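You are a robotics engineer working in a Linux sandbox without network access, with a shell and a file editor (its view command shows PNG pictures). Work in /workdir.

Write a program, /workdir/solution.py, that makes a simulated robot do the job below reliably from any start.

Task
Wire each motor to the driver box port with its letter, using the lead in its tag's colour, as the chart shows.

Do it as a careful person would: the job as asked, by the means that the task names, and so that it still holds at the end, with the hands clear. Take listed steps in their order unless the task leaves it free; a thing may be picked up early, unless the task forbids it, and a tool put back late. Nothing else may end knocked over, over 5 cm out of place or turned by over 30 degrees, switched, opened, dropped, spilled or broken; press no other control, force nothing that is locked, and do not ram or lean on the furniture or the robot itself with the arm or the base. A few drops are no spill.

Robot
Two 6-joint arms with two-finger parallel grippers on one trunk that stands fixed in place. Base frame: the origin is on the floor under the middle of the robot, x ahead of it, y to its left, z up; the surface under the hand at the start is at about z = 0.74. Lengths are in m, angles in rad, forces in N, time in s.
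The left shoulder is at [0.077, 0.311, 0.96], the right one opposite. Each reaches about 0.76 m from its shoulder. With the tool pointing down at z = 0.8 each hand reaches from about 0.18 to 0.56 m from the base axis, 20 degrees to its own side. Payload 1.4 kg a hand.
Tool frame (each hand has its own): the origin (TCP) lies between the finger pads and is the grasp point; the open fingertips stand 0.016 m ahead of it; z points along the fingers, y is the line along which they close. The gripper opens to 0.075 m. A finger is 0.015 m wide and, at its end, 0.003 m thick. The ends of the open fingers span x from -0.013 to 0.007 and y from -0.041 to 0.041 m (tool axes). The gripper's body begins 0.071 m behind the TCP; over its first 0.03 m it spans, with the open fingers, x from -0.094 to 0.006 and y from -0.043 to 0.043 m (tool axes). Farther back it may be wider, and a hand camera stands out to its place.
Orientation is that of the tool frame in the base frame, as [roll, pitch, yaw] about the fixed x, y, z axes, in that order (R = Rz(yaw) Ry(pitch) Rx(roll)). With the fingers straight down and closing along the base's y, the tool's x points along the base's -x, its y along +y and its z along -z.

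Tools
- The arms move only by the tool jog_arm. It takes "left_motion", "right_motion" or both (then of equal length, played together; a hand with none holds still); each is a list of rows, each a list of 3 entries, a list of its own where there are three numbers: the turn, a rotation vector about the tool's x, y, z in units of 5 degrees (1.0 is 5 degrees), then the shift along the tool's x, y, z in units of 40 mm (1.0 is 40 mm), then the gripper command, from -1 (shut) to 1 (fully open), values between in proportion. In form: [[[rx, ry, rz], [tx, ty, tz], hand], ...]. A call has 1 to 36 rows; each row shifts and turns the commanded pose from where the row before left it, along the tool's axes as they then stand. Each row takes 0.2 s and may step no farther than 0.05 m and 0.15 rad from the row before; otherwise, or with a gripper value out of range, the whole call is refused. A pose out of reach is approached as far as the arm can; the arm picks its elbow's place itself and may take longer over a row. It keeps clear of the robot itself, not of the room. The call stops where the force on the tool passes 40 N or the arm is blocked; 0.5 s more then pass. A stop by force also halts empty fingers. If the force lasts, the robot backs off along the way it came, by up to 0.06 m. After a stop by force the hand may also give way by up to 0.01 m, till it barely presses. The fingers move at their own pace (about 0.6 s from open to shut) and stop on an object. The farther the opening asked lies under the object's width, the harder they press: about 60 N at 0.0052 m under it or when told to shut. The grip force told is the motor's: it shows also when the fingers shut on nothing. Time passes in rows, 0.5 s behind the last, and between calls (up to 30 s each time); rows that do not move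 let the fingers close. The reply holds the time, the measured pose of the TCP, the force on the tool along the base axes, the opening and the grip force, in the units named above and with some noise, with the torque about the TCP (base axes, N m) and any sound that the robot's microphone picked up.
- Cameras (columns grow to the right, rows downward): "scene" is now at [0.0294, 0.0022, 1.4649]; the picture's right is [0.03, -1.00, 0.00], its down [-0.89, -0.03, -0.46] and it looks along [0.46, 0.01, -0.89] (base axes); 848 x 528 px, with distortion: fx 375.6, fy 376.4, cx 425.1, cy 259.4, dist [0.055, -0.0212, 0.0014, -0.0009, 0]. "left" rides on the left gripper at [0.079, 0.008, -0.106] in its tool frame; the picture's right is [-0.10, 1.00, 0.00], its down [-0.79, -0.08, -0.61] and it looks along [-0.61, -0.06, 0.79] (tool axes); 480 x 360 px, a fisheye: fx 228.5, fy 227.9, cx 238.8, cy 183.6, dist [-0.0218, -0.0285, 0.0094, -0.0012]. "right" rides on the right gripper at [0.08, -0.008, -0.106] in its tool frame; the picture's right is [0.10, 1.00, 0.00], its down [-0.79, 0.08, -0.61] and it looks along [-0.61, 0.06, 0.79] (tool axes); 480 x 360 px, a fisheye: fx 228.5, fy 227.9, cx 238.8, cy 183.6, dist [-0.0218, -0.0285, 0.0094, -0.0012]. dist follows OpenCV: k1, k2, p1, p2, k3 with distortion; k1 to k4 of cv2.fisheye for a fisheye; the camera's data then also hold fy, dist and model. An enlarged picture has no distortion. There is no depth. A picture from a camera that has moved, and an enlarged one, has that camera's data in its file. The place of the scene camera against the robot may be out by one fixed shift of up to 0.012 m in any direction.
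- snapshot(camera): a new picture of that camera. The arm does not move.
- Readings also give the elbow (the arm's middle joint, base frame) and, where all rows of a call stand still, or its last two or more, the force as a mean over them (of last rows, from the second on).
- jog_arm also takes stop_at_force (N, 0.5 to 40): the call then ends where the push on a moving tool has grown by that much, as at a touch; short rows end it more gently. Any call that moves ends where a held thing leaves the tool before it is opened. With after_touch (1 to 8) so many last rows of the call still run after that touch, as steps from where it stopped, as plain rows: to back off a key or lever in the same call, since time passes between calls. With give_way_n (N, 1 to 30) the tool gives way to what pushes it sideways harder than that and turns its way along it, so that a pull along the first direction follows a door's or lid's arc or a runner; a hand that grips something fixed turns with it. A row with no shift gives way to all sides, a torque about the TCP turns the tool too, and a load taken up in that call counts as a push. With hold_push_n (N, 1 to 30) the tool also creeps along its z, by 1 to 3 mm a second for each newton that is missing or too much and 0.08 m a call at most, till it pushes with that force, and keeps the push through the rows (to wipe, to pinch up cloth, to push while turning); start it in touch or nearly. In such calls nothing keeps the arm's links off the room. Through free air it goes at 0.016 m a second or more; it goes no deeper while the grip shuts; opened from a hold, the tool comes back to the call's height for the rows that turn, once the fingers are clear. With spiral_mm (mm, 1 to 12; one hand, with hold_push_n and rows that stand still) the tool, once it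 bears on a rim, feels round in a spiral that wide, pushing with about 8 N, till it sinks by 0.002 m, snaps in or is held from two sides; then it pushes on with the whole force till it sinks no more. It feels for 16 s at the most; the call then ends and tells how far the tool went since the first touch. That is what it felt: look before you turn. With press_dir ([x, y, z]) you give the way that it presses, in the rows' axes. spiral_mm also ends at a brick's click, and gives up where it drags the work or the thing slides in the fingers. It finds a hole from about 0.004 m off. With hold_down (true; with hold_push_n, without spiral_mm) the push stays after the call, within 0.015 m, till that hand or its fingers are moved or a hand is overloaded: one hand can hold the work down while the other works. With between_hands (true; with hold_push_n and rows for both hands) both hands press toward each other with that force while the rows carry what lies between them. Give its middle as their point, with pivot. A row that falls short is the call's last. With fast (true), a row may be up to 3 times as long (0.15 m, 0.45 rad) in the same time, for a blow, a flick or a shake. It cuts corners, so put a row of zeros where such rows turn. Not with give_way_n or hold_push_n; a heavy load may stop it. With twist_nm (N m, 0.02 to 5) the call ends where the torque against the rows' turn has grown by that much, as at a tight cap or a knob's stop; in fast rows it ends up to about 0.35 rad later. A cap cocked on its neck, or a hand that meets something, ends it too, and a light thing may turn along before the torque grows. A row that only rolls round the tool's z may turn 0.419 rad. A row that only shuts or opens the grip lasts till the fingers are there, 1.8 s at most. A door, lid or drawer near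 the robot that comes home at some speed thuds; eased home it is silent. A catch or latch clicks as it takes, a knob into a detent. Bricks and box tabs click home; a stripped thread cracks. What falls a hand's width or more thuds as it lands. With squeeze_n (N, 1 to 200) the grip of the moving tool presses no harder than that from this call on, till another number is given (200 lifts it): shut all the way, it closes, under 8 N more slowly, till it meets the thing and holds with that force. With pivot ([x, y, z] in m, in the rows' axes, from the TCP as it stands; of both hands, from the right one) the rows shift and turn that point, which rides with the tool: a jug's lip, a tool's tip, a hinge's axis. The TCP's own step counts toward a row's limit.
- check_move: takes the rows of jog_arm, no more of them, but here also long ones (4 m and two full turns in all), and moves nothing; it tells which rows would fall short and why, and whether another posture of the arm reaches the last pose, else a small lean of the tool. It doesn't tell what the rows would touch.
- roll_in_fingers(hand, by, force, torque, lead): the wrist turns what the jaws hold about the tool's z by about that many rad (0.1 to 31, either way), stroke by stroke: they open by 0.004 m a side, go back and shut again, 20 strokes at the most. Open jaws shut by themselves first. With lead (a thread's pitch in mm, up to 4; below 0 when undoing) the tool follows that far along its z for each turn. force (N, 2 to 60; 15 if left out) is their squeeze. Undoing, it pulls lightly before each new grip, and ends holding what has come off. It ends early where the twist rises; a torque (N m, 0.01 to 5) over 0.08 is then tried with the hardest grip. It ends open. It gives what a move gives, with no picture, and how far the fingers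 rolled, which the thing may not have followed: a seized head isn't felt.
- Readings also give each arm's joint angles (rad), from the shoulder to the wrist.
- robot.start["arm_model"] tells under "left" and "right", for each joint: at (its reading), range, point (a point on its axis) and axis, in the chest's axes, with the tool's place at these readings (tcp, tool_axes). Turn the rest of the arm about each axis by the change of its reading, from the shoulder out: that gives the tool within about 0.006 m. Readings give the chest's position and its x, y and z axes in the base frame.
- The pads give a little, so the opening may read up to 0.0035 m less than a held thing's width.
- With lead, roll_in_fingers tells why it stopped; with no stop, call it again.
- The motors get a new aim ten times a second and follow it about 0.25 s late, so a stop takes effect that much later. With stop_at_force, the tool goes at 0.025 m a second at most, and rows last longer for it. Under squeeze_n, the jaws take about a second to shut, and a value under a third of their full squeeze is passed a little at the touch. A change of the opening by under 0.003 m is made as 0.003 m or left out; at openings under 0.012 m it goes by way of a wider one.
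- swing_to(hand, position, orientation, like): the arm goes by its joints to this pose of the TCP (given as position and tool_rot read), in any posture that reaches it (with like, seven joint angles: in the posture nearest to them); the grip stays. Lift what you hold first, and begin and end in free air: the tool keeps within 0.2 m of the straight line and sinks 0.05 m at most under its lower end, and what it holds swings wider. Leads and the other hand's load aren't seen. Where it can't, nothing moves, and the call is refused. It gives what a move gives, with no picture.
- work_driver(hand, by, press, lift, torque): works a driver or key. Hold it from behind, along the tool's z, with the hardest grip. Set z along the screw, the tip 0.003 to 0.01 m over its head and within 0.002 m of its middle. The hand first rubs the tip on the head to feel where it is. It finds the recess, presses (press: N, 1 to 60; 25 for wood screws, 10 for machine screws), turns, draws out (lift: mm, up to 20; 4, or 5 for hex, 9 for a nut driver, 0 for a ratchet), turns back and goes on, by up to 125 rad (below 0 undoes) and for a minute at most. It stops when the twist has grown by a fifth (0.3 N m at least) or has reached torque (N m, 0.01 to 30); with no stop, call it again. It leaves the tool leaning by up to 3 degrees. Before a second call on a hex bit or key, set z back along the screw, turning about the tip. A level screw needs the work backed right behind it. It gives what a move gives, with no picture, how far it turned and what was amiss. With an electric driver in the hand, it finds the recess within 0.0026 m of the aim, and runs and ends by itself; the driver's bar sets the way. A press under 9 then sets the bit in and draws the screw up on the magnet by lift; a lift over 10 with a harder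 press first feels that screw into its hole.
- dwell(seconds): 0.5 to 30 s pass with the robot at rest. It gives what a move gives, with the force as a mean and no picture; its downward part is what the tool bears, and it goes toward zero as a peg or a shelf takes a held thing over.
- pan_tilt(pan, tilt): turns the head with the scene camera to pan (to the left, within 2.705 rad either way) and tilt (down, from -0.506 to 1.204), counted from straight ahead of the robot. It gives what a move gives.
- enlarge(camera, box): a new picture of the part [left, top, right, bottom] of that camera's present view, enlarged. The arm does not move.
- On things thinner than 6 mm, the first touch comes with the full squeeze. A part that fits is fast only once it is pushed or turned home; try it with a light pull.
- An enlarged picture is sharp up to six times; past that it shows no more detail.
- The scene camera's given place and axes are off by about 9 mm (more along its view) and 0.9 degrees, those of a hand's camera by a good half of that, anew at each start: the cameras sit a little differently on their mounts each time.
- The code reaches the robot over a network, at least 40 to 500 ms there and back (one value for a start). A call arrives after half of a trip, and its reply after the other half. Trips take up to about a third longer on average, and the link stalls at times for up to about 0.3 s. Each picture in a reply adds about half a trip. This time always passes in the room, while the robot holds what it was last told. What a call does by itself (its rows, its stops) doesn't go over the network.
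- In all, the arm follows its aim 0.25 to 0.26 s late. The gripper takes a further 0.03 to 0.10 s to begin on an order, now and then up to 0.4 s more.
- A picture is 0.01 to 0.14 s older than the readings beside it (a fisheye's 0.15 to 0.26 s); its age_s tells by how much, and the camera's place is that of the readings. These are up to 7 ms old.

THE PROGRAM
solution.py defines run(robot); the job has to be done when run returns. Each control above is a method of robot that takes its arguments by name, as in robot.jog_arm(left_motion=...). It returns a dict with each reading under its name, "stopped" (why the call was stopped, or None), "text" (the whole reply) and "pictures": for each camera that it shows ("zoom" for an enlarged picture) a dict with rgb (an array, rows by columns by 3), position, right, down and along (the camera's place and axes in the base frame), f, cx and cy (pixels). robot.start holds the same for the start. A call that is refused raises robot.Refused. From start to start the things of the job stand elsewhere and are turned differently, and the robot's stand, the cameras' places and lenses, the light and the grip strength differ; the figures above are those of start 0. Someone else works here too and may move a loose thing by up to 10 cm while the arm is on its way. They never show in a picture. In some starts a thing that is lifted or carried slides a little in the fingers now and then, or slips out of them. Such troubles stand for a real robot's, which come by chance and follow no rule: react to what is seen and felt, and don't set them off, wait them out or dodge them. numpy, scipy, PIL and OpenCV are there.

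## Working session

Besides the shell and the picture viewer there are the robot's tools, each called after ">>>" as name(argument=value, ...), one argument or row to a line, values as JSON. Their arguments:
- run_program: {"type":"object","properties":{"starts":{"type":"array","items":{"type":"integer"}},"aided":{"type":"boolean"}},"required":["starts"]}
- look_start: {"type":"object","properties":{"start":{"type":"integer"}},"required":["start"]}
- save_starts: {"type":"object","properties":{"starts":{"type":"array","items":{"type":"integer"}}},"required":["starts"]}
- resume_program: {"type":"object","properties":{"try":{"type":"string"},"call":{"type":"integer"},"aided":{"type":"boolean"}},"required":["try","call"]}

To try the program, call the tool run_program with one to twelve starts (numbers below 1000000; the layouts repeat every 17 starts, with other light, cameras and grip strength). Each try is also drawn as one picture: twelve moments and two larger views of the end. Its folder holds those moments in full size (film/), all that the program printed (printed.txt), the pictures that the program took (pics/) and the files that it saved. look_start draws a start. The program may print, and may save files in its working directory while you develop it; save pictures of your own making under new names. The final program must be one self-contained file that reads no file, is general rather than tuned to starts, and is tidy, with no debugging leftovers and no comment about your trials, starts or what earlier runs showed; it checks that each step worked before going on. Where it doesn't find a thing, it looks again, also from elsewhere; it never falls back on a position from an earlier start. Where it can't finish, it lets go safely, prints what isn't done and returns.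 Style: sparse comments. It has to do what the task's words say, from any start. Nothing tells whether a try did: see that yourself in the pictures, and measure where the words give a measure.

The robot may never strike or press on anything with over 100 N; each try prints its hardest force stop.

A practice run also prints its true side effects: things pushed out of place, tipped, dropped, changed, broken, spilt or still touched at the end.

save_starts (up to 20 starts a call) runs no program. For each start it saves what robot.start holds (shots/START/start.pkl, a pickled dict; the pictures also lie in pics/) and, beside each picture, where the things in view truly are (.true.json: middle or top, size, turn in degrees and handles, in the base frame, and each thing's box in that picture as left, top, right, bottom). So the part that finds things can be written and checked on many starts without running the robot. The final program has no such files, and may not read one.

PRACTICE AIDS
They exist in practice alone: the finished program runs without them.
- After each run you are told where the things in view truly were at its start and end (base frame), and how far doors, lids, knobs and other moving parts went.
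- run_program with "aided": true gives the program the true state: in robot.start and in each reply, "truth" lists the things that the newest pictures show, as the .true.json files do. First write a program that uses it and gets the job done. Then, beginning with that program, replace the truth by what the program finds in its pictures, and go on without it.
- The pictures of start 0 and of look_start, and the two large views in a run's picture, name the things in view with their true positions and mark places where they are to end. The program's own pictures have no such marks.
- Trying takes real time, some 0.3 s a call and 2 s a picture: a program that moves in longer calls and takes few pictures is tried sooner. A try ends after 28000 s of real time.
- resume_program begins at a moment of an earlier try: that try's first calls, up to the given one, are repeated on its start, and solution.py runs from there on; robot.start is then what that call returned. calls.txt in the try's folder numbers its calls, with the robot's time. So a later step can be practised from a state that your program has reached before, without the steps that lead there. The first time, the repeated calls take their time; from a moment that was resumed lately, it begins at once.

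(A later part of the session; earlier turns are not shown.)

```bash
cd /workdir && sed -n 900,1370p solution.py
```

```text
    def move(self, *tools, speed=0.24, may_stop=False):
        """Goes through true tool poses on straight lines, starting and ending gently."""
        stops = [self.aim] + [self.as_read(tool) for tool in tools]
        lengths = [max(shift / (0.2 * speed), angle / min(0.14, 0.8 * speed), 1e-6)
                   for shift, angle in itertools.starmap(gap, zip(stops, stops[1:]))]
        marks = np.r_[0, np.cumsum(lengths)]
        count = int(np.ceil(marks[-1] + (1.5 if marks[-1] > 1 else 0)))
        pace = np.minimum(np.minimum(np.arange(count), np.arange(count)[::-1]) * 0.4 + 0.45, 1)
        aims = []
        for mark in np.cumsum(pace) / pace.sum() * marks[-1]:
            leg = min(np.searchsorted(marks, mark), len(lengths)) - 1
            aims.append(between(stops[leg], stops[leg + 1], (mark - marks[leg]) / lengths[leg]))
        self.lag = np.zeros(3)
        self.jog(aims, may_stop)
        if self.strayed:  # after a stop, only a rest in free air tells where the command lies
            self.aim = self.sensed

    def creep(self, tool, tolerance=np.inf):
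        """A short step, with the command led by as much as the soft joints have stayed behind."""
        for _ in range(4):
            goal = pose(at=self.lag) @ self.as_read(tool)
            count = int(gap(self.aim, goal)[0] / 0.008) + 1
            self.jog([between(self.aim, goal, (i + 1) / count) for i in range(count)])
            miss = tool[:3, 3] - self.tool[:3, 3]
            self.lag = np.clip(self.lag + 0.75 * miss, -0.012, 0.012)
            if norm(miss) < tolerance:
                break

    def pressing(self, tool, force, point):
        """The aim at which the joints, bent by a force at point, leave the tool in its pose."""
        angles = self.arm.solve(self.as_read(tool))
        if angles is None:
            raise Setback("the socket is out of reach")
        _, points, axes = self.arm.forward(angles)
        torques = np.cross(axes, point - self.offset - points) @ force
        return pose(at=self.lag) @ self.arm.forward(angles + torques / STIFFNESS)[0]

    def set_opening(self, opening):
        self.order = opening
        self.jog([self.aim], may_stop=True)

    def can_reach(self, *tools):
        return all(self.arm.ease(self.as_read(tool)) > 0.12 for tool in tools)

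    def view(self, picture):
        view = View(picture, self.tool @ self.camera)
        for hull in hand_hulls(self.opening):
            block(view, apply(self.tool, hull), 0.8 * MM)
        return view

    def look(self):
        return self.view(self.robot.snapshot(camera=self.side)["pictures"][self.side])

    def look_closely(self, point, half_width):
        self.lens.camera = self.tool @ self.camera
        middle = np.clip(self.lens.project(point), 60, self.lens.size - 60)
        half = np.clip(half_width * self.lens.focal[0] / norm(point - self.lens.eye), 30, 120)
        box = np.r_[np.maximum(middle - half, 0), np.minimum(middle + half, self.lens.size)]
        return self.view(self.robot.enlarge(camera=self.side, box=[int(v) for v in box])["pictures"]["zoom"])

    def find_fingers(self):
        """Corrects the camera's place on the tool from where it sees the fingertips."""
        view = self.look_closely(apply(self.tool, APEX), self.opening / 2 + 0.025)
        view.camera, view.blocked = self.camera, 0 * view.blocked
        parts = [(finger_edges(self.opening), "grey")]
        toward = unit(APEX - view.eye)
        across = unit(np.cross(toward, FRONT))
        shifts = grid(np.arange(-20, 21, 2), np.arange(-13, 14), np.arange(-13, 14)) * MM
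        frame = best_shift(view, parts, np.eye(4), shifts @ [toward, across, np.cross(toward, across)], 0.7 * MM)
        fit = fit_model(view, lambda eye: parts, frame, [0.01] * 3 + [0.004] * 3, stages=(2, 1.4, 1, 1))
        if fit.share > 0.7:
            self.camera = inverse(fit.frame) @ self.camera
        return fit.share > 0.7


TABLE_Z = 0.74
HEAD_POSES = ((0.0, 1.03), (0.25, 0.95), (-0.25, 0.95), (0.0, 0.8))
TABLE_HALVES = [grid((-0.3, 0.32), ys, [0]) for ys in ((-0.06, 0.66), (-0.66, 0.06))]


class Lead:
    """One connection to make: its two sockets, by their y on the rig, and what was last seen of its lead."""

    def __init__(self, colour, letter, motor, port):
        self.colour, self.letter, self.motor, self.port = colour, letter, motor, port
        self.snapped, self.seated, self.stuck = set(), [], []
        self.plugs, self.points = [], np.zeros((0, 3))
        self.changes_side = None
        self.moves = self.setbacks = self.misses = self.asides = self.untangles = 0

    @property
    def in_sight(self):
        return len(self.points) > 100

    @property
    def empty(self):
        return [y for y in sorted((self.motor, self.port), reverse=True) if y not in self.seated]


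class Bench:
    """The table as the head camera shows it. The rig's place in that picture defines the true frame."""

    def __init__(self, robot):
        self.robot = robot
        self.rig, self.leads = None, []
        self.head_turns = 0

    def picture(self, points=None):
        if points is None:
            view = View(self.robot.snapshot(camera="scene")["pictures"]["scene"])
        else:
            view = View(self.robot.enlarge(camera="scene", box=pixel_box(self.lens, points))["pictures"]["zoom"])
        view.camera = self.correction @ view.camera
        return view

    def find_rig(self, pan, tilt):
        self.robot.pan_tilt(pan=pan, tilt=tilt)
        self.correction = np.eye(4)
        self.lens = self.picture()
        leeway = [0.02] * 5 + [0.05]
        guess = box_candidates(self.lens, TABLE_Z)[0]
        view = self.picture(apply(guess, grid((-0.03, 0.1), (-0.28, 0.28), (0, 0.07))))
        fit = fit_model(view, RigModel(), guess, leeway)
        ports, motors, colours = read_labels(view, fit.frame)
        model = RigModel(ports)
        fit = fit_model(view, model, fit.frame, leeway)
        if fit.share < 0.55:
            return False
        if self.rig is None:
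            self.rig, self.model = flat(*fit.frame[:2, 3], TABLE_Z, heading(fit.frame)), model
            self.leads = [Lead(colour, letter, y, PORT_Y[ports.index(letter)])
                          for colour, letter, y in zip(colours, motors, MOTOR_Y)]
        self.correction = self.rig @ inverse(fit.frame)
        self.lens.camera = self.correction @ self.lens.camera
        return True

    def look_anew(self):
        """Turns the head to its next pose that shows the rig."""
        for _ in HEAD_POSES:
            self.head_turns += 1
            if self.find_rig(*HEAD_POSES[(self.head_turns - 1) % len(HEAD_POSES)]):
                return True
        return False

    def seat(self, y):
        return self.rig @ pose(at=(-PLUG_BODY[1, 0], y, SOCKET_Z))

    def local(self, points):
        return apply(inverse(self.rig), points)

    def solids(self):
        """Boxes in the rig's frame: the rig and the plugs that sit in it, with the start of their cables."""
        stub = np.array([(-50, -8, 25), (0, 8, 42)]) * MM
        return np.array(list(RIG_SOLIDS) + [at_y(stub, y) for lead in self.leads for y in lead.seated + lead.stuck])

    def hide_rig(self, view):
        for solid in self.solids():
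            block(view, apply(self.rig, corners(solid)), 1.5 * MM)

    def hide_chart(self, view):
        """Blocks the large pale things in the view; returns the part of the table that they cover."""
        pale = ((view.layer("white") > 1.3 * GREY) & (view.blocked < 0.01)).astype(np.uint8)
        pale = cv2.morphologyEx(pale, cv2.MORPH_CLOSE, np.ones((17, 17), np.uint8))
        pale = cv2.morphologyEx(pale, cv2.MORPH_OPEN, np.ones((19, 19), np.uint8))
        view.blocked[cv2.dilate(pale, np.ones((5, 5), np.uint8)) > 0] = 1
        rows, columns = np.nonzero(pale[::5, ::5])
        points = on_level(view, 5 * np.c_[columns, rows], TABLE_Z) if len(rows) else np.zeros((0, 3))
        return points[self.local(points)[:, 0] > BOX[1, 0] - 0.02]

    def survey(self):
        self.views = [self.picture(apply(self.rig, half)) for half in TABLE_HALVES]
        for lead in self.leads:
            taken = [y for y in (lead.motor, lead.port) if self.shows_plug(lead.colour, self.seat(y))]
            home = [y for y in taken if self.shortfall(lead.colour, y) < (2.0 if y in lead.snapped else 1.4) * MM]
            if len(home) > len(lead.seated):
                lead.moves = 0
            lead.seated, lead.stuck = home, [y for y in taken if y not in home]
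        for view in self.views:
            self.hide_rig(view)
        self.chart = cKDTree(np.concatenate([self.hide_chart(view) for view in self.views])[:, :2])
        for lead in self.leads:
            points = np.concatenate([coloured_points(view.only(lead.colour), lead.colour, TABLE_Z + CABLE_RADIUS)
                                     for view in self.views])
            lead.points, lead.plugs = without_specks(points[self.local(points)[:, 0] < 0.3]), []

    def view_of(self, frame):
        return min(self.views, key=lambda view: norm(view.project(frame[:3, 3]) - view.size / 2))

    def shows_plug(self, colour, plug):
        view = self.view_of(plug)
        top = apply(plug, grid(np.arange(-9, 8, 2) * MM, (-4 * MM, 0, 4 * MM), [PLUG_BODY[1, 2]]))
        share = sample(view.tint(colour), view.project(top)).mean()
        return share > 0.5

    def shortfall(self, colour, y):
        """How far a plug that sits in its socket stands short of home."""
        view = self.view_of(self.seat(y))
        rig = fit_model(view, self.model, self.rig, [0.002] * 3 + [0.005] * 3, stages=(1.4, 1)).frame
        seat = rig @ inverse(self.rig) @ self.seat(y)
        leeway = [0.005, 0.003, 0.0003, 0.02, 0.02, 0.15]
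        fit = fit_plug(view.only(colour), colour, [seat @ pose(at=(-2 * MM, 0, 0))], leeway)
        return -(inverse(seat) @ fit.frame)[0, 3]

    def find_plugs(self, lead):
        leeway = [0.01, 0.01, 0.0005, 0.02, 0.02, 0.2]
        fits = [fit for view in self.views for fit in find_plugs(view.only(lead.colour), lead.colour, TABLE_Z, leeway)]
        lead.plugs = []
        for fit in sorted(fits, key=lambda fit: -fit.votes):
            if len(lead.plugs) < len(lead.empty) and all(gap(fit.frame, plug)[0] > 0.011 for plug in lead.plugs):
                lead.plugs.append(flat(*fit.frame[:2, 3], TABLE_Z + PLUG_BODY[1, 2], heading(fit.frame)))

    def others(self, lead):
        return np.concatenate([other.points for other in self.leads if other is not lead])

    def distance_to_rig(self, points):
        solids, local = self.solids(), self.local(points)[:, None]
        return norm(np.maximum(np.maximum(solids[:, 0] - local, local - solids[:, 1]), 0)).min(1)

    def clearance(self, points):
        """How near each point comes to the rig, its plugs or the chart."""
        return np.minimum(self.distance_to_rig(points), self.chart.query(points[:, :2])[0] - 0.008)

    def hides(self, points, eye):
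        return hidden_by(self.solids(), self.local(points), self.local(eye), -3 * MM).any()


PICK_OPENING = 0.032
RIG_END = MOTOR_Y[0] + MOTOR_PLATE[1, 1]
LANE = -0.08  # plugs travel along the rig this far in front of it
CARRY_Z = 0.055
PLUG_LINE = grid((-0.03, -0.015, 0, 0.02), [0], [0])
SPREAD = 0.175  # a lead opens at least this far before its other plug is dragged along
TABLE_ROOM = np.array([(-0.21, -0.58), (0.15, 0.58)])
PLUGGING_LEANS = (40, 45, 35)
CARRYING_LEANS = PLUGGING_LEANS + (25, 10)

Carry = namedtuple("Carry", "lead hand grasp plug way socket")
Tow = namedtuple("Tow", "lead hand grip way move")


def plug_grasp(lean):
    """The tool's pose in the plug's frame. It holds the body's rear; with a lean below 0 it faces the cable."""
    yaw, x = (0, -8.5 * MM) if lean > 0 else (np.pi, 6.5 * MM)
    return pose(leaning(yaw, np.radians(abs(lean))), (x, 0, -5 * MM)) @ pose(at=-APEX)


def cable_grasp(lean):
    return pose(leaning(0, np.radians(lean)), (-2 * MM, 0, -CABLE_RADIUS)) @ pose(at=-APEX)


def hand_points(opening):
    """Points all over the fingers, the gripper's body and the camera, in the tool frame."""
    camera = np.r_[grid((0.079, 0.103), (-0.02, 0.02), (-0.138, -0.114)), [(0.009, 0, -0.075)]]
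    pairs = np.array([pair for hull in hand_hulls(opening) + [camera] for pair in itertools.combinations(hull, 2)])
    points = np.concatenate([pairs[:, 0] + share * (pairs[:, 1] - pairs[:, 0]) for share in np.linspace(0, 1, 5)])
    return points[np.unique(np.round(points / (5 * MM)), axis=0, return_index=True)[1]]


OPEN_HAND = hand_points(PICK_OPENING)


def middle_of(plugs):
    nose = np.sum([plug[:3, 0] for plug in plugs], 0)
    return flat(*np.mean([plug[:3, 3] for plug in plugs], 0), np.arctan2(nose[1], nose[0]))


def trailer(hitch, rear, stops):
    """The moves of a stiff thing that slides on its rear while its hitch is led through the stops."""
    length, first = norm((hitch - rear)[:2]), np.arctan2(*(hitch - rear)[1::-1])
    moves, now = [], hitch
    for stop in stops:
        count = int(np.ceil(norm(stop - now) / 0.03))
        for now in np.linspace(now, stop, count + 1)[1:]:
            rear = now - length * unit((now - rear) * (1, 1, 0))
            moves.append(flat(*now, wrap(np.arctan2(*(now - rear)[1::-1]) - first)) @ pose(at=-hitch))
    return moves


class Planner:
    """Chooses hands, grasps and ways from what the bench last showed."""

    def __init__(self, bench, hands):
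        self.bench, self.hands = bench, hands

    def pairs(self, lead, plugs):
        """Each empty socket with its plug: left goes to left, so that the cable neither loops nor twists."""
        across = middle_of(plugs)[:3, 1]
        return dict(zip(lead.empty, sorted(plugs, key=lambda plug: -across @ plug[:3, 3])))

    def passes(self, hand, tools):
        """Whether the hand can go through these poses and keep clear, its far parts by a wider margin."""
        steps = [between(start, end, share) for start, end in zip(tools, tools[1:])
                 for share in np.linspace(0, 1, 2 + int(gap(start, end)[0] / 0.04))[1:]]
        margins = 2 * MM + 0.07 * norm(OPEN_HAND)
        return (all(np.all(self.bench.clearance(apply(tool, OPEN_HAND)) > margins) for tool in tools[:1] + steps)
                and hand.can_reach(*tools[::-1]))

    @staticmethod
    def allowed(hand, grip, tools):
        nearer = pose(at=(-0.015, 0, 0)) @ tools[-1]
        return hand.could_go(lifted(grip, 0.1), lifted(grip, -0.012), *tools, nearer, lifted(nearer, 0.07))

    def grasps(self, plug, leans, side):
        """The hands and grasps that can see a plug and take it up, the hand on that side first."""
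        for hand, lean in itertools.product(sorted(self.hands, key=lambda hand: -hand.sign * side), leans):
            tool = plug @ plug_grasp(lean)
            hidden = self.bench.hides(apply(plug, corners(PLUG_BODY)), (tool @ hand.camera)[:3, 3])
            if not hidden and self.passes(hand, [lifted(tool, 0.05), tool]):
                yield hand, plug_grasp(lean)

    def behind_rig(self, plugs, points):
        local = self.bench.local(np.r_[points, [plug[:3, 3] for plug in plugs]])
        return np.mean((local[:, 0] > 0.02) & (np.abs(local[:, 1]) < RIG_END - 0.01)) > 0.02

    def to_lane(self, plugs, plug):
        """The way for a plug from beside the rig to the lane in front of it."""
        rig, local = self.bench.rig, self.bench.local(np.array([other[:3, 3] for other in plugs]))
        x, y, _ = self.bench.local(plug[:3, 3])
        rise = CARRY_Z - PLUG_BODY[1, 2]
        way = [lifted(plug, rise)]
        if x > -0.05 and abs(y) > RIG_END - 0.02:
            outward = np.sign(y) * max(0.0, RIG_END + 0.03 - np.abs(local[local[:, 0] > -0.05, 1]).min())
            back = max(min(LANE + 0.02 - x, -0.035 - local[:, 0].max()), -0.1 - x)
            way += [pose(at=rig[:3, :3] @ (share * back, outward, rise)) @ plug for share in (0.3, 1)]
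        return way

    def plug_in(self, lead, plugs, plug, y):
        bench, seat = self.bench, self.bench.seat(y)
        way = self.to_lane(plugs, plug)
        away = bench.local(way[-1][:3, 3])[1] - y
        if abs(away) > 0.04:
            way.append(bench.rig @ pose(at=(LANE, y + 0.02 * np.sign(away), CARRY_Z)))
        way.append(seat @ pose(at=(-0.045, 0, 0)))
        for hand, grasp in self.grasps(plug, PLUGGING_LEANS, seat[1, 3] + 0.3 * plug[1, 3]):
            tools = [stop @ grasp for stop in way]
            if (hand.can_reach(seat @ pose(at=(0.015, 0, 0)) @ grasp) and self.passes(hand, tools[:-1])
                    and self.allowed(hand, plug @ grasp, tools + [seat @ grasp])):
                return Carry(lead, hand, grasp, plug, way, y)
        return None

    def dragging(self, lead, plug, mate, ys):
        """The cost of taking a plug to each of ys, where its mate would be dragged into another lead."""
        ahead, behind = self.bench.local(np.array([plug[:3, 3], mate[:3, 3]]))[:, 1]
        x, y, _ = self.bench.local(self.bench.others(lead)).T
        side = np.sign(ahead - behind)
        free = side * (y[(x > -0.1) & (x < 0) & (np.abs(y) < MOTOR_Y[1])] - behind)
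        drag = side * (ys - behind) - max(SPREAD, abs(ahead - behind))
        return 3 * np.clip(drag - max(0.0, free[free > 0].min(initial=1) - 0.028), 0, 0.04)

    def lay_down(self, lead, plugs, plug, wanted, leans):
        """Takes a plug along the lane to a free place as near to wanted as it can, with its nose to the rig."""
        bench = self.bench
        first = self.to_lane(plugs, plug)
        start = bench.local(first[-1][:3, 3])[1]
        side = 1 if wanted > start else -1
        ys = wanted + side * np.r_[np.arange(-0.2, -0.03, 0.02), np.arange(-0.02, 0.061, 0.01)]
        spots = grid(LANE + np.array([0, 0.015, -0.025]), ys, np.radians([45, 25, 0, -25, -45]))
        places = [bench.rig @ flat(x, y, PLUG_BODY[1, 2] + 1.5 * MM, yaw) for x, y, yaw in spots]
        mates = [other for other in plugs if other is not plug]
        taken = np.concatenate([bench.others(lead)] + [apply(mate, PLUG_LINE) for mate in mates])
        room = distances([apply(place, PLUG_LINE) for place in places], taken).min(1)
        swing = sum(np.radians(45) * np.clip((wanted - bench.local(other[:3, 3])[1]) / 0.25, -1, 1) for other in mates)
        costs = (np.abs(spots[:, 1] - wanted) + 0.06 * np.abs(spots[:, 2] - swing) + 0.5 * np.abs(LANE - spots[:, 0])
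                 + 5 * np.maximum(0.03 - room, 0) + sum(self.dragging(lead, plug, mate, spots[:, 1]) for mate in mates))
        ways = []
        for index in np.argsort(costs)[:120]:
            place, (_, y, yaw) = places[index], spots[index]
            via = [bench.rig @ flat(LANE, start + 0.17 * side, CARRY_Z, yaw)] if abs(y - start) > 0.2 else []
            if np.any(np.greater(gap(place, plug), (0.04, 0.6))):
                ways.append(first + via + [lifted(place, 0.047), lifted(place, 0.015), place])
        return self.first_open(lead, plug, ways, leans)

    def first_open(self, lead, plug, ways, leans):
        """The first of these ways along which a hand can take the plug."""
        grasps = list(self.grasps(plug, leans, self.bench.local(plug[:3, 3])[1]))
        for way, (hand, grasp) in itertools.product(ways, grasps):
            tools = [stop @ grasp for stop in way]
            if hand.can_reach(tools[-1]) and self.passes(hand, tools) and self.allowed(hand, plug @ grasp, tools):
                return Carry(lead, hand, grasp, plug, way, None)
        return None

    def loose_others(self, lead):
        return [other for other in self.bench.leads if other is not lead and not other.seated and other.in_sight]

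    def clasps(self, top, below):
        """The ends of top that come out from under the other lead and then lie over it, with where they come out."""
        crossings = underpasses(top.points, below.points), underpasses(below.points, top.points)
        for pivot, over in itertools.product(*crossings):
            for piece in pieces(np.r_[top.points, [over]]):
                if distances(pivot, piece) < 0.012 and distances(over, piece) < MM and norm(over - pivot) > 0.02:
                    self.bench.find_plugs(top)
                    yield from ((len(piece), top, below, plug, pivot) for plug in top.plugs
                                if distances(apply(plug, (-0.024, 0, 0)), piece) < 6 * MM)

    def lift_over(self, top, below, plug, pivot, into_bend):
        """Swings a plug of top about pivot, over the cable of the lead below, into its bend or out of it."""
        length, (dx, dy, _) = norm(plug[:3, 3] - pivot), plug[:3, 3] - pivot
        mates = [apply(mate, PLUG_LINE) for mate in top.plugs if mate is not plug]
        taken, options = np.concatenate([self.bench.others(top)] + mates), []
        for share, swing in grid(np.linspace(0.55, 1, 10), np.radians(np.arange(-80, 81, 4))):
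            place = flat(*pivot[:2], plug[2, 3], np.arctan2(dy, dx) + swing) @ pose(at=(share * length, 0, 1.5 * MM))
            body = apply(place, PLUG_LINE)
            room = min(distances(body, taken).min(), self.bench.distance_to_rig(body).min() - 0.01, 0.025)
            inside = depths(body, below.points)
            on_table = self.bench.local(body)[:, 0].min() > TABLE_ROOM[0, 0] + 0.02
            if on_table and room > 8 * MM and (inside[:-1].min() > 0 if into_bend else inside.max() < 0):
                worth = room - (0.03 * abs(share - 0.85) if into_bend else 0.3 * gap(place, plug)[0])
                options.append((worth, [lifted(plug, 0.025), lifted(place, 0.025), place]))
        ways = [way for _, way in sorted(options, key=lambda option: -option[0])[:20]]
        return self.first_open(top, plug, ways, CARRYING_LEANS)

    def unclasp(self, lead):
        """Where two loose leads are twisted round each other, lifts the upper plug over, into the other's bend."""
        found = [clasp for other in self.loose_others(lead)
                 for clasp in (*self.clasps(lead, other), *self.clasps(other, lead))]
        return self.lift_over(*min(found, key=lambda clasp: clasp[0])[1:], into_bend=True) if found else None

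    def caught(self, lead, other):
        """The plugs of the other lead that lie inside this one's bend."""
        self.bench.find_plugs(other)
        return [plug for plug in other.plugs if depths(plug[None, :3, 3], lead.points)[0] > 0]

    def holds_down(self, lead, other):
        """Whether a plug of the other lead lies inside this one's bend, with its cable leading out beneath."""
        over = underpasses(lead.points, other.points)
        beneath = [place for place in underpasses(other.points, lead.points) if distances(place, over) > 0.02]
        return bool(beneath and self.caught(lead, other))

    def lift_out(self, lead, other):
        """Lifts a plug of the other lead out of this one's bend, where towing has left it caught."""
        for plug in self.caught(lead, other):
            bend = farthest(other.points, [mate[:3, 3] for mate in other.plugs])
            return self.lift_over(other, lead, plug, bend, into_bend=False)
        return None

    def step_over(self, lead):
        """Walks a lead inward by its two plugs in turn, so that it is lifted off another and does not drag it."""
        plugs, leans = lead.plugs, CARRYING_LEANS
        hooked = any(other.asides and self.holds_down(lead, other) for other in self.loose_others(lead))
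        if not hooked or len(plugs) < 2 or self.behind_rig(plugs, lead.points):
            return None
        inward = -np.sign(self.bench.local(middle_of(plugs)[:3, 3])[1])
        outer, inner = sorted(plugs, key=lambda plug: inward * self.bench.local(plug[:3, 3])[1])
        behind, ahead = (self.bench.local(plug[:3, 3])[1] for plug in (outer, inner))
        if abs(ahead - behind) < 0.11:
            return self.lay_down(lead, plugs, inner, ahead + 0.13 * inward, leans)
        return self.lay_down(lead, plugs, outer, ahead - 0.07 * inward, leans)

    def by_plug(self, lead, plugs, points):
        """The next move with a plug in the hand, or None. The port comes first, once the other plug is past it."""
        if len(plugs) != len(lead.empty) or self.behind_rig(plugs, points):
            return None
        pairs, leans = self.pairs(lead, plugs), CARRYING_LEANS
        y, side = lead.port if lead.port in pairs else lead.motor, np.sign(lead.motor - lead.port)
        if len(pairs) > 1 and (self.bench.local(pairs[lead.motor][:3, 3])[1] - y) * side < 0.02:
            return self.lay_down(lead, plugs, pairs[lead.motor], y + 0.047 * side, leans)
        in_front = self.bench.local(pairs[y][:3, 3])[0] < 0
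        return (self.plug_in(lead, plugs, pairs[y], y)
                or self.lay_down(lead, plugs, pairs[y], y, leans + (-10, -25) * bool(in_front)))

    def push_again(self, lead, y):
        """The move for a plug that sits in its socket but is not home."""
        plug = self.bench.seat(y) @ pose(at=(-4 * MM, 0, 0))
        for hand in sorted(self.hands, key=lambda hand: -hand.sign * plug[1, 3]):
            if hand.can_reach(plug @ plug_grasp(40)):
                return Carry(lead, hand, plug_grasp(40), plug, [], y)
        return None

    def grips(self, lead):
        """Hands and tool poses on the cable, best first: at its bend, or behind its last loose plug."""
```

```bash
cd /workdir && sed -n 1370,1800p solution.py
```

```text
        """Hands and tool poses on the cable, best first: at its bend, or behind its last loose plug."""
        bench, found = self.bench, []
        ends = [plug[:3, 3] for plug in lead.plugs] or lead.points[[np.argmax(bench.local(lead.points)[:, 0])]]
        frames = strands(lead.points)
        spots = np.array([frame[:3, 3] for frame in frames]).reshape(-1, 3)
        spans, room = distances(spots, ends), distances(spots, bench.others(lead))
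        wanted = 0.055 if lead.seated else np.max(spans, initial=0, where=spans < 0.2)
        for frame, span, free in zip(frames, spans, room):
            for yaw, lean in itertools.product((0, np.pi), (15, 25, 35)):
                askew = abs(wrap(heading(frame) + yaw - heading(bench.rig)))
                if span > 0.035 and abs(span - wanted) < 0.08 and askew < 1.8:
                    cost = abs(span - wanted) + 8 * max(0.0, 0.028 - free) + 0.001 * lean + 0.02 * askew
                    found.append((cost, frame @ flat(0, 0, 0, yaw) @ cable_grasp(lean)))
        for (_, tool), hand in itertools.product(sorted(found, key=lambda item: item[0]), self.hands):
            hidden = bench.hides(apply(tool, [APEX]), (lifted(tool, 0.035) @ hand.camera)[:3, 3])
            if hand.sign * tool[1, 3] > -0.15 and not hidden and self.passes(hand, [lifted(tool, 0.06), tool]):
                yield hand, tool

    def tracks(self, lead, hitch, rear, keep_off):
        """Ways to tow the lead to open ground and out of the outline keep_off, as (cost, moves), best first."""
        bench, found = self.bench, []
        rot, others = bench.rig[:3, :3], cKDTree(bench.others(lead)[:, :2])
        ends = np.array([plug[:3, 3] for plug in lead.plugs] or [rear])
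        loose = np.r_[ends, lead.points[distances(lead.points, ends) < norm(hitch - rear) + 0.03][::25]]
        outward = rot[:, 1] * np.sign(bench.local(hitch)[1])
        angles = np.radians(np.arange(0, 360, 20))
        for out, length, angle in grid((0, 0.06, 0.12), (0.05, 0.09, 0.13, 0.17, 0.21, 0.26), angles):
            direction = rot @ (np.cos(angle), np.sin(angle), 0)
            stops = [hitch + out * outward, hitch + out * outward + length * direction]
            goal = bench.local(stops[-1])[:2]
            tethered = any(norm(goal - (-0.04, y)) > 0.24 for y in lead.seated)
            off_table = np.any((goal < TABLE_ROOM[0]) | (goal > TABLE_ROOM[1]))
            if tethered or off_table or norm(stops[-1] - hitch) < 0.045 or direction @ unit(hitch - rear) < -0.3:
                continue
            moves = trailer(hitch, rear, stops)
            trail, after = np.concatenate([apply(move, ends) for move in moves[1:]]), apply(moves[-1], loose)
            ahead = bench.local(trail[-len(ends):])[:, 0]
            cost = out + length + 8 * max(0.0, 0.02 - bench.distance_to_rig(trail).min())
            cost += 4 * max(0.0, 0.045 - bench.distance_to_rig(trail[-len(ends):]).min())
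            cost += 4 * max(0.0, -0.15 - ahead.min()) + 3 * max(0.0, ahead.max() - 0.02)
            cost += 5 * max(0.0, 0.025 - others.query(after[:, :2])[0].min(initial=1))
            if keep_off is None:
                cost += 5 * max(0.0, 0.018 - others.query(trail[:, :2])[0].min(initial=1))
            else:
                cost += 8 * max(0.0, 0.03 + depths(after, keep_off).max())
                cost += 4 * max(0.0, RIG_END + 0.05 - (bench.local(after)[:, 1] * np.sign(lead.motor)).min())
            found.append((cost, moves))
        return sorted(found, key=lambda item: item[0])[:25]

    def tows(self, lead, keep_off=None):
        """Tows that can be made, best first."""
        tried, found = [], []
        for hand, grip in self.grips(lead) if lead.in_sight else ():
            if any(np.all(np.less(gap(grip, other), (0.02, 0.3))) for other in tried):
                continue
            hitch = apply(grip, APEX)
            rear = middle_of(lead.plugs)[:3, 3] if lead.plugs else farthest(lead.points, [hitch])
            raised = lifted(turned_about(rear, 0.25 * np.cross(unit(hitch - rear), UP)) @ grip, 0.005)
            for cost, moves in self.tracks(lead, hitch, rear, keep_off):
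                way = [move @ raised for move in moves] + [lifted(moves[-1] @ grip, 0.003)]
                found.append((cost + 0.02 * len(tried), Tow(lead, hand, grip, way, moves[-1])))
            tried.append(grip)
            if len(tried) > 8:
                break
        for _, tow in sorted(found, key=lambda item: item[0]):
            if self.passes(tow.hand, [tow.grip] + tow.way[::2] + tow.way[-1:]):
                yield tow

    def by_cable(self, lead, keep_off=None):
        """A tow that leaves the plugs where they can be taken up, if there is one among the best."""
        others = []
        for tow in itertools.islice(self.tows(lead, keep_off), 30):
            plugs, points = [tow.move @ plug for plug in lead.plugs], apply(tow.move, lead.points)
            if keep_off is None and len(plugs) == len(lead.empty) and not self.by_plug(lead, plugs, points):
                others.append(tow)
            elif self.allowed(tow.hand, tow.grip, tow.way):
                return tow
        return next((tow for tow in others if self.allowed(tow.hand, tow.grip, tow.way)), None)

    def make_room(self, move):
        """A move that takes aside a loose lead which this move would drag along, or None."""
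        bench, lead = self.bench, move.lead
        y = np.median(bench.local(lead.points)[:, 1]) if len(lead.points) else 0.0
        if lead.seated or abs(y) < RIG_END - 0.05:
            return None
        before = np.r_[lead.points, apply(bench.rig, [(-0.1, np.sign(y) * 0.2, 0)])]
        if isinstance(move, Tow):
            sure = swept = np.r_[before, apply(move.move, lead.points)]
        else:
            back = self.to_lane(lead.plugs, move.plug)[-1][:3, 3] - move.plug[:3, 3]
            sure, swept = (np.r_[before, lead.points + share * back] for share in (0.45, 0.8))
        for other in self.loose_others(lead):
            in_the_way = np.sum(depths(other.points, sure) > 8 * MM) > 25
            if in_the_way and other.asides < (1 if self.holds_down(lead, other) else 4):
                other.asides += 1
                bench.find_plugs(other)
                return (other.asides > 1 and self.lift_out(lead, other)) or self.by_cable(other, swept)
        return None

    def next_move(self, lead):
        if lead.stuck:
            return self.push_again(lead, lead.stuck[0])
        self.bench.find_plugs(lead)
        if not lead.seated and lead.untangles < 6 and lead.in_sight:
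            move = self.unclasp(lead) or self.step_over(lead)
            if move:
                lead.untangles += 1
                return move
        ways = [lambda: self.by_plug(lead, lead.plugs, lead.points), lambda: self.by_cable(lead)]
        if lead.misses % 3 == 2:
            ways.reverse()
        move = ways[0]() or ways[1]()
        return move and (self.make_room(move) or move)


MOST_MOVES = 30  # for one plug
NOSE = np.array([17 * MM, 0, 0])
SEARCH = np.array([(0, 0), (0, 0), (0, 1.2), (0, -1.2), (1.2, 0), (-1.2, 0)]) * MM
ROCKING = np.radians([(3, 0), (0, 3), (-3, 0), (0, -3), (3, 0), (0, 3), (-3, 0), (0, -3), (0, 0)])


def squared(held):
    """A plug's pose in the tool frame once the fingers have centred and squared it."""
    nose, side = unit(held[:3, 0] * (1, 0, 1)), np.sign(held[:3, 1]) * (0, 1, 0)
    return pose(np.c_[nose, side, np.cross(nose, side)], held[:3, 3] * (1, 0, 1))


class Mating:
    """A held plug and its socket. The fit is tight, so the plug is rocked while it is pushed."""

    def __init__(self, hand, seat, aside):
        self.hand, self.seat, self.aside = hand, seat, aside

    def tool(self, back, rock=(0, 0)):
        nose = pose(turn([0, *rock]), NOSE + (-back, *self.aside))
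        return self.seat @ nose @ pose(at=-NOSE) @ inverse(self.hand.held)

    def miss(self):
        return apply(inverse(self.seat) @ self.hand.tool @ self.hand.held, NOSE) - NOSE - (0, *self.aside)

    def push(self, force, rock=(0, 0)):
        return self.hand.pressing(self.tool(3 * MM, rock), force * self.seat[:3, 0], apply(self.seat, NOSE))

    def rock(self, force):
        """Rocks the plug under a push or pull; returns what was heard."""
        ramp = [self.push(share * force) for share in np.linspace(0, 1, 2 + int(abs(force) / 3.5))]
        return self.hand.jog(ramp + [self.push(force, rock) for rock in ROCKING] + ramp[-2::-1], may_stop=True)

    def holds(self, pull):
        depth = self.miss()[0]
        self.hand.jog([self.push(-pull / 2), self.push(-pull)], may_stop=True)
        return self.miss()[0] > max(depth - 6 * MM, -0.012)

    def drive_home(self):
        """Returns whether the plug stays in the socket, and whether it was heard to snap."""
        self.hand.jog([pose(at=self.hand.lag) @ self.hand.as_read(self.tool(back * MM)) for back in (7, 5, 3)])
        if np.abs(self.miss()[1:]).max() > 2 * MM and self.miss()[0] < -6 * MM:
            return False, False
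        for force in (11, 15, 19, 23):
            snapped = "snap" in self.rock(force)
            if not self.holds(3):
                return False, False
            if snapped:
                return True, True
        for pull in (4, 7):
            self.rock(-pull)
            if not self.holds(3):
                return False, False
        return True, "snap" in self.rock(15)


class Job:
    def __init__(self, robot):
        self.robot = robot
        self.bench = Bench(robot)
        self.hands = [Hand(robot, side) for side in ("left", "right")]
        self.planner = Planner(self.bench, self.hands)
        self.latest = None

    def prepare(self):
        for hand in self.hands:
            hand.park()
        if not self.bench.look_anew():
            raise Setback("the driver box and the motors were not found")
        for hand in self.hands:
            for y in (0.15, 0.1, 0.2):
                hand.order = FULL_OPENING
                hand.move(self.bench.rig @ pose(leaning(0, 0.2), (-0.16, hand.sign * y, 0.125)))
                if hand.find_fingers() and self.see_rig(hand, hand.sign * y, reach=0.045):
                    break
            hand.park()

    def fit_rig(self, hand, view, guess, leeway, **stages):
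        """Fits the rig in a hand's view, leaving out what plugs cover."""
        bench, unmasked = self.bench, view.blocked.copy()
        plugs = [guess @ inverse(bench.rig) @ bench.seat(y) for lead in bench.leads for y in lead.seated + lead.stuck]
        for plug in plugs + ([] if hand.held is None else [hand.tool @ hand.held]):
            block(view, apply(plug, np.r_[corners(PLUG_BODY), corners(PLUG_CONE)]), 0.7 * MM)
        fit = fit_model(view, bench.model, guess, leeway, **stages)
        view.blocked = unmasked
        return fit

    def see_rig(self, hand, y, reach=0.0):
        """Learns where the hand truly is from its view of the rig around y; returns that view."""
        rig = self.bench.rig
        if reach:
            view = hand.look()
            edges = self.bench.model(self.bench.local(view.eye))[0][0]
            edges, toward = edges.pick(np.abs(edges.points[:, 1] - y) < 0.14), unit(apply(rig, (0, y, 0.03)) - view.eye)
            slides = [slide_model(view, edges, "white", turned_about(view.eye, toward * roll) @ rig, reach)
                      for roll in np.radians(np.arange(-10, 11, 2.5))]
            fits = [self.fit_rig(hand, view, guess, [0.015] * 3 + [0.05] * 3, stages=(4, 3, 3, 2, 1.4, 1, 1))
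                    for _, guess in sorted(slides, key=lambda slide: -slide[0])[:2]]
            fit = max(fits, key=lambda fit: fit.share)
            if fit.share < 0.42:
                return None
            hand.learn(rig @ inverse(fit.frame) @ hand.tool)
        view = hand.look_closely(apply(rig, (0, y, 0.03)), 0.06)
        fit = self.fit_rig(hand, view, rig, [0.005] * 3 + [0.015] * 3, stages=(3, 2, 2, 1.4, 1, 1))
        if fit.share < 0.38 or fit.support < 25:
            return view if reach else None
        view.camera = rig @ inverse(fit.frame) @ view.camera
        hand.learn(rig @ inverse(fit.frame) @ hand.tool)
        return view

    def see_held(self, hand, colour, view=None):
        """Finds how the plug lies in the fingers."""
        plug, leeway = hand.tool @ squared(hand.held), [0.003, 0.001, 0.003, 0.04, 0.1, 0.005]
        view = (view or hand.look_closely(plug[:3, 3], 0.028)).only(colour)
        fits = [fit_model(view, PlugModel(colour), plug, leeway, stages) for stages in ((1.4, 1, 1), (3, 2, 1.4, 1, 1))]
        fit = max(fits, key=lambda fit: fit.share - 0.6 * gap(fit.frame, plug)[1])
        if fit.share < 0.75 or fit.support < 14:
            view = hand.look_closely(plug[:3, 3], 0.03).only(colour)
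            guesses = [plug @ pose(turn([0, pitch, 0]), (0, 0, z)) for pitch in np.radians(np.arange(-40, 41, 10))
                       for z in (0, -4 * MM, 4 * MM, -8 * MM)]
            fit = fit_plug(view, colour, guesses, [0.005, 0.002, 0.005, 0.05, 0.2, 0.005])
        if fit.share < 0.6 or fit.support < 12 or not 0.0132 < hand.opening < 0.019:
            raise Setback(f"the {colour} plug is not in the fingers as it should be")
        hand.held = inverse(hand.tool) @ fit.frame

    def take(self, hand, grasp, plug, colour):
        def tool_on(plug):
            roll, pitch = np.clip(np.arcsin(plug[2, :2])[::-1] * (1, -1), (-0.12, -0.12), (0.12, 0.35))
            return flat(*plug[:3, 3], heading(plug)) @ pose(turn([roll, pitch, 0])) @ grasp

        hand.order = PICK_OPENING
        hand.move(*hand.round_body(plug), lifted(plug @ grasp, 0.1), lifted(plug @ grasp, 0.04))
        fit = plug_near(hand.look_closely(plug[:3, 3], 0.055).only(colour), colour, plug)
        if fit is None:
            raise Setback(f"the {colour} plug is not where it was seen")
        hand.creep(lifted(tool_on(fit.frame), 0.016))
        for _ in range(4):
            plug = fit.frame
            view = hand.look_closely(plug[:3, 3], 0.03).only(colour)
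            fit = fit_plug(view, colour, [plug], [0.005] * 3 + [0.08, 0.08, 0.1])
            if fit.share < 0.55 or fit.share + fit.agreement < 1.2:
                raise Setback(f"the {colour} plug is no longer between the fingers")
            tool = tool_on(fit.frame)
            miss = fit.frame[:3, :3].T @ (apply(hand.tool, APEX) - apply(tool, APEX))
            if np.all(np.abs(miss) < np.array([2.5, 4.5, 2]) * MM):
                break
            hand.creep(tool, 2 * MM)
        if np.abs(miss).max() > 7 * MM:
            raise Setback(f"the fingers do not get around the {colour} plug")
        hand.set_opening(0.0)
        hand.held = squared(inverse(hand.tool) @ fit.frame)

    def see_both(self, hand, colour, y, reach):
        """Finds the socket and the held plug, and checks that the fingers leave the plug's front free."""
        view = self.see_rig(hand, y, reach) or self.see_rig(hand, y, 0.035)
        if view is None:
            raise Setback("the socket is not to be seen")
        self.see_held(hand, colour, view)
        apex, *front = apply(inverse(hand.held), np.array([APEX, (-0.008, 0, 0.016), (-0.036, 0, -0.017)]))
        front_covered = max(point[0] for point in front) > PLUG_BODY[1, 0] - MM
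        if front_covered or apex[0] < PLUG_BODY[0, 0] - 2 * MM or apex[2] > 2 * MM:
            raise Setback(f"the {colour} plug is held badly")

    def line_up(self, mating, colour, y):
        """Brings the plug's nose up to the socket's mouth in short steps, looking after each."""
        hand = mating.hand
        self.see_both(hand, colour, y, 0.025)
        hand.creep(mating.tool(0.028))
        hand.creep(mating.tool(0.02))
        self.see_both(hand, colour, y, 0.0)
        for back in np.array([16.5, 14.5, 13, 12, 11.2, 10.5, 10, 9.5]) * MM:
            hand.creep(mating.tool(back))
            if back < 15 * MM:
                self.see_rig(hand, y)
            if mating.miss()[0] > -12 * MM and np.abs(mating.miss()[1:]).max() < 0.6 * MM:
                break

    def insert(self, hand, lead, y, started):
        for aside in SEARCH:
            mating = Mating(hand, self.bench.seat(y), aside)
            if started:
                self.see_rig(hand, y, 0.025)
            else:
                self.line_up(mating, lead.colour, y)
            stays, snapped = mating.drive_home()
            if snapped:
                lead.snapped.add(y)
            if stays:
                hand.jog([pose(at=hand.lag) @ hand.sensed], may_stop=True)
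                return
            hand.move(mating.tool(0.04), speed=0.1)
            started = False
        raise Setback(f"the {lead.colour} plug did not go into its socket")

    def let_go(self, hand):
        hand.set_opening(0.028)
        hand.held = None
        hand.move(pose(at=self.bench.rig[:3, :3] @ (-0.008, 0, 0.045)) @ hand.tool, speed=0.12)

    def carry(self, lead, hand, grasp, plug, way, socket):
        """Takes a plug along the way and into the socket; with no socket, lays it down."""
        lead.misses += 1
        self.take(hand, grasp, plug, lead.colour)
        if way:
            hand.move(lifted(hand.tool, 0.025), speed=0.12)
            self.see_held(hand, lead.colour)
            hand.move(*(stop @ inverse(hand.held) for stop in way[:len(way) - (socket is None)]), speed=0.16)
        lead.misses = 0
        if socket is None:
            hand.move(way[-1] @ inverse(hand.held), speed=0.03, may_stop=True)
        else:
            lead.snapped.discard(socket)
            self.insert(hand, lead, socket, started=not way)
        self.let_go(hand)

    def tow(self, lead, hand, grip, way, _):
        """Takes the lead by its cable and pulls it along the way."""
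        lead.misses += 1
        hand.order = PICK_OPENING
        hand.move(*hand.round_body(grip), lifted(grip, 0.11), lifted(grip, 0.035))
        tip = apply(grip, APEX)
        view = hand.look_closely(tip, 0.05)
        self.bench.hide_rig(view)
        near = [frame[:3, 3] for frame in strands(coloured_points(view, lead.colour, TABLE_Z + CABLE_RADIUS))
                if abs(frame[:3, 0] @ grip[:3, 1]) < 0.4]
        if distances(tip, near) > 0.035:
            raise Setback(f"the {lead.colour} cable is not where it was seen")
        cable = min(near, key=lambda point: norm(point - tip))
        grip = pose(at=(cable - tip) * (1, 1, 0)) @ grip
        hand.move(lifted(grip, 0.016), speed=0.1)
        hand.move(lifted(grip, -0.011), speed=0.015, may_stop=True)
        hand.move(lifted(grip, hand.tool[2, 3] - grip[2, 3] - 4 * MM), may_stop=True)
        hand.set_opening(0.0)
        hand.held = pose(at=APEX)
        if hand.opening < 0.7 * MM:
            raise Setback(f"the fingers missed the {lead.colour} cable")
        hand.move(*way, speed=0.14)
        lead.misses = 0
        self.let_go(hand)

    def put_down(self, hand):
        """After a setback: lays whatever the hand holds on the table and lets go."""
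        x, y, _ = self.bench.local(apply(hand.tool, APEX))
        back = min(0.0, LANE - x) if abs(y) < RIG_END + 0.03 and x < 0.02 else 0.0
        hand.move(pose(at=self.bench.rig[:3, :3] @ (back, 0, 0)) @ hand.tool, speed=0.1)
        hand.move(lifted(hand.tool, TABLE_Z + 4 * MM - apply(hand.tool, APEX)[2]), speed=0.1)
        self.let_go(hand)

    def step(self, lead):
        """Brings one lead a step further."""
        lead.moves += 1
        move = self.planner.next_move(lead)
        if move is None:
            self.bench.look_anew()
            raise Setback(f"the {lead.colour} lead is out of sight or reach")
        (self.carry if isinstance(move, Carry) else self.tow)(*move)

    def urgency(self, lead):
        """Orders the leads so that no loose plug is covered by another's cable.

        Those that change sides go to their ports first, then to their motors, the upper one first. A lead that
        has got into the lane before the sockets is dealt with before others are drawn over it.
        """
        x, y, _ = self.bench.local(lead.points).T
        in_lane = np.sum((x < 0) & (np.abs(y) < RIG_END - 0.05)) > 0.3 * len(x)
        if lead.changes_side is None and len(y):
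            lead.changes_side = np.median(y) * lead.motor < 0
        if lead.changes_side:
            stage = 4 if lead.seated else 1 if in_lane else 3
        else:
            stage = 0 if lead.seated else 2 if in_lane else 5
        return lead.setbacks // 6 + lead.moves // 18, not lead.stuck, stage, lead is not self.latest

    def clear_away(self):
        """Leaves both hands empty and out of the head camera's way."""
        for hand in self.hands:
            if hand.held is not None:
                with suppress(Setback):
                    self.put_down(hand)
            if hand.held is not None:
                hand.set_opening(PICK_OPENING)
                hand.held = None
            with suppress(self.robot.Refused):
                hand.park()

    def work(self):
        for _ in range(70):
            self.bench.survey()
            todo = [lead for lead in self.bench.leads if lead.empty and lead.moves < MOST_MOVES]
            if not todo:
                return
            lead = self.latest = min(todo, key=self.urgency)
            try:
                self.step(lead)
                lead.setbacks = 0
            except Exception as setback:
                lead.setbacks += 1
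                print("Trying again:", setback)
            self.clear_away()


def run(robot):
    job = Job(robot)
    try:
        job.prepare()
        job.work()
    except Exception as setback:
        print("Not done:", setback)
        job.clear_away()
    for lead in job.bench.leads:
        if lead.empty:
            print(f"Not done: motor {lead.letter} is not wired to port {lead.letter} with the {lead.colour} lead.")
```

```bash
cd /workdir && ls runs/035_start5116 && sed -n 1,8p runs/035_start5116/calls.txt | cut -c1-260 && grep -c -i snap runs/035_start5116/calls.txt; grep -i -v snapshot runs/035_start5116/calls.txt | grep -i "snap\|heard\|thud" | head; cat exp/t46.py; ls runs/035_start5116/pics | tail -5; cat runs/035_start*/printed.txt
```

```text
calls.txt
film
film.png
pics
printed.txt
solution.py
1 1.4 s jog_arm
2 2.8 s jog_arm
3 4.0 s pan_tilt
4 4.1 s snapshot
5 4.6 s enlarge
6 7.8 s jog_arm
7 7.8 s enlarge
8 8.1 s snapshot
12
import sys,re,collections
# per insertion: forces tried, snapped?
for run in sys.argv[1:]:
    out=[];cur=None
    for l in open(f'/workdir/runs/{run}/log.txt'):
        m=re.search(r'CARRY (\w+) (\w+) (-?0\.\d+)',l)
        if m: cur=[m[1][0]+('p' if abs(float(m[3]))<0.1 else 'm')+':']; out.append(cur)
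        elif 'touched' in l: cur.append('t')
        elif 'pushed' in l: cur.append(re.search(r'\] (\d+) ',l.split('pushed')[1])[1]+('S' if l.strip().endswith('True') else ','))
    print(run[4:],' '.join(''.join(c) for c in out))
494_zoom.png
502_zoom.json
502_zoom.png
503_zoom.json
503_zoom.png
Trying again: the blue plug is no longer between the fingers
```

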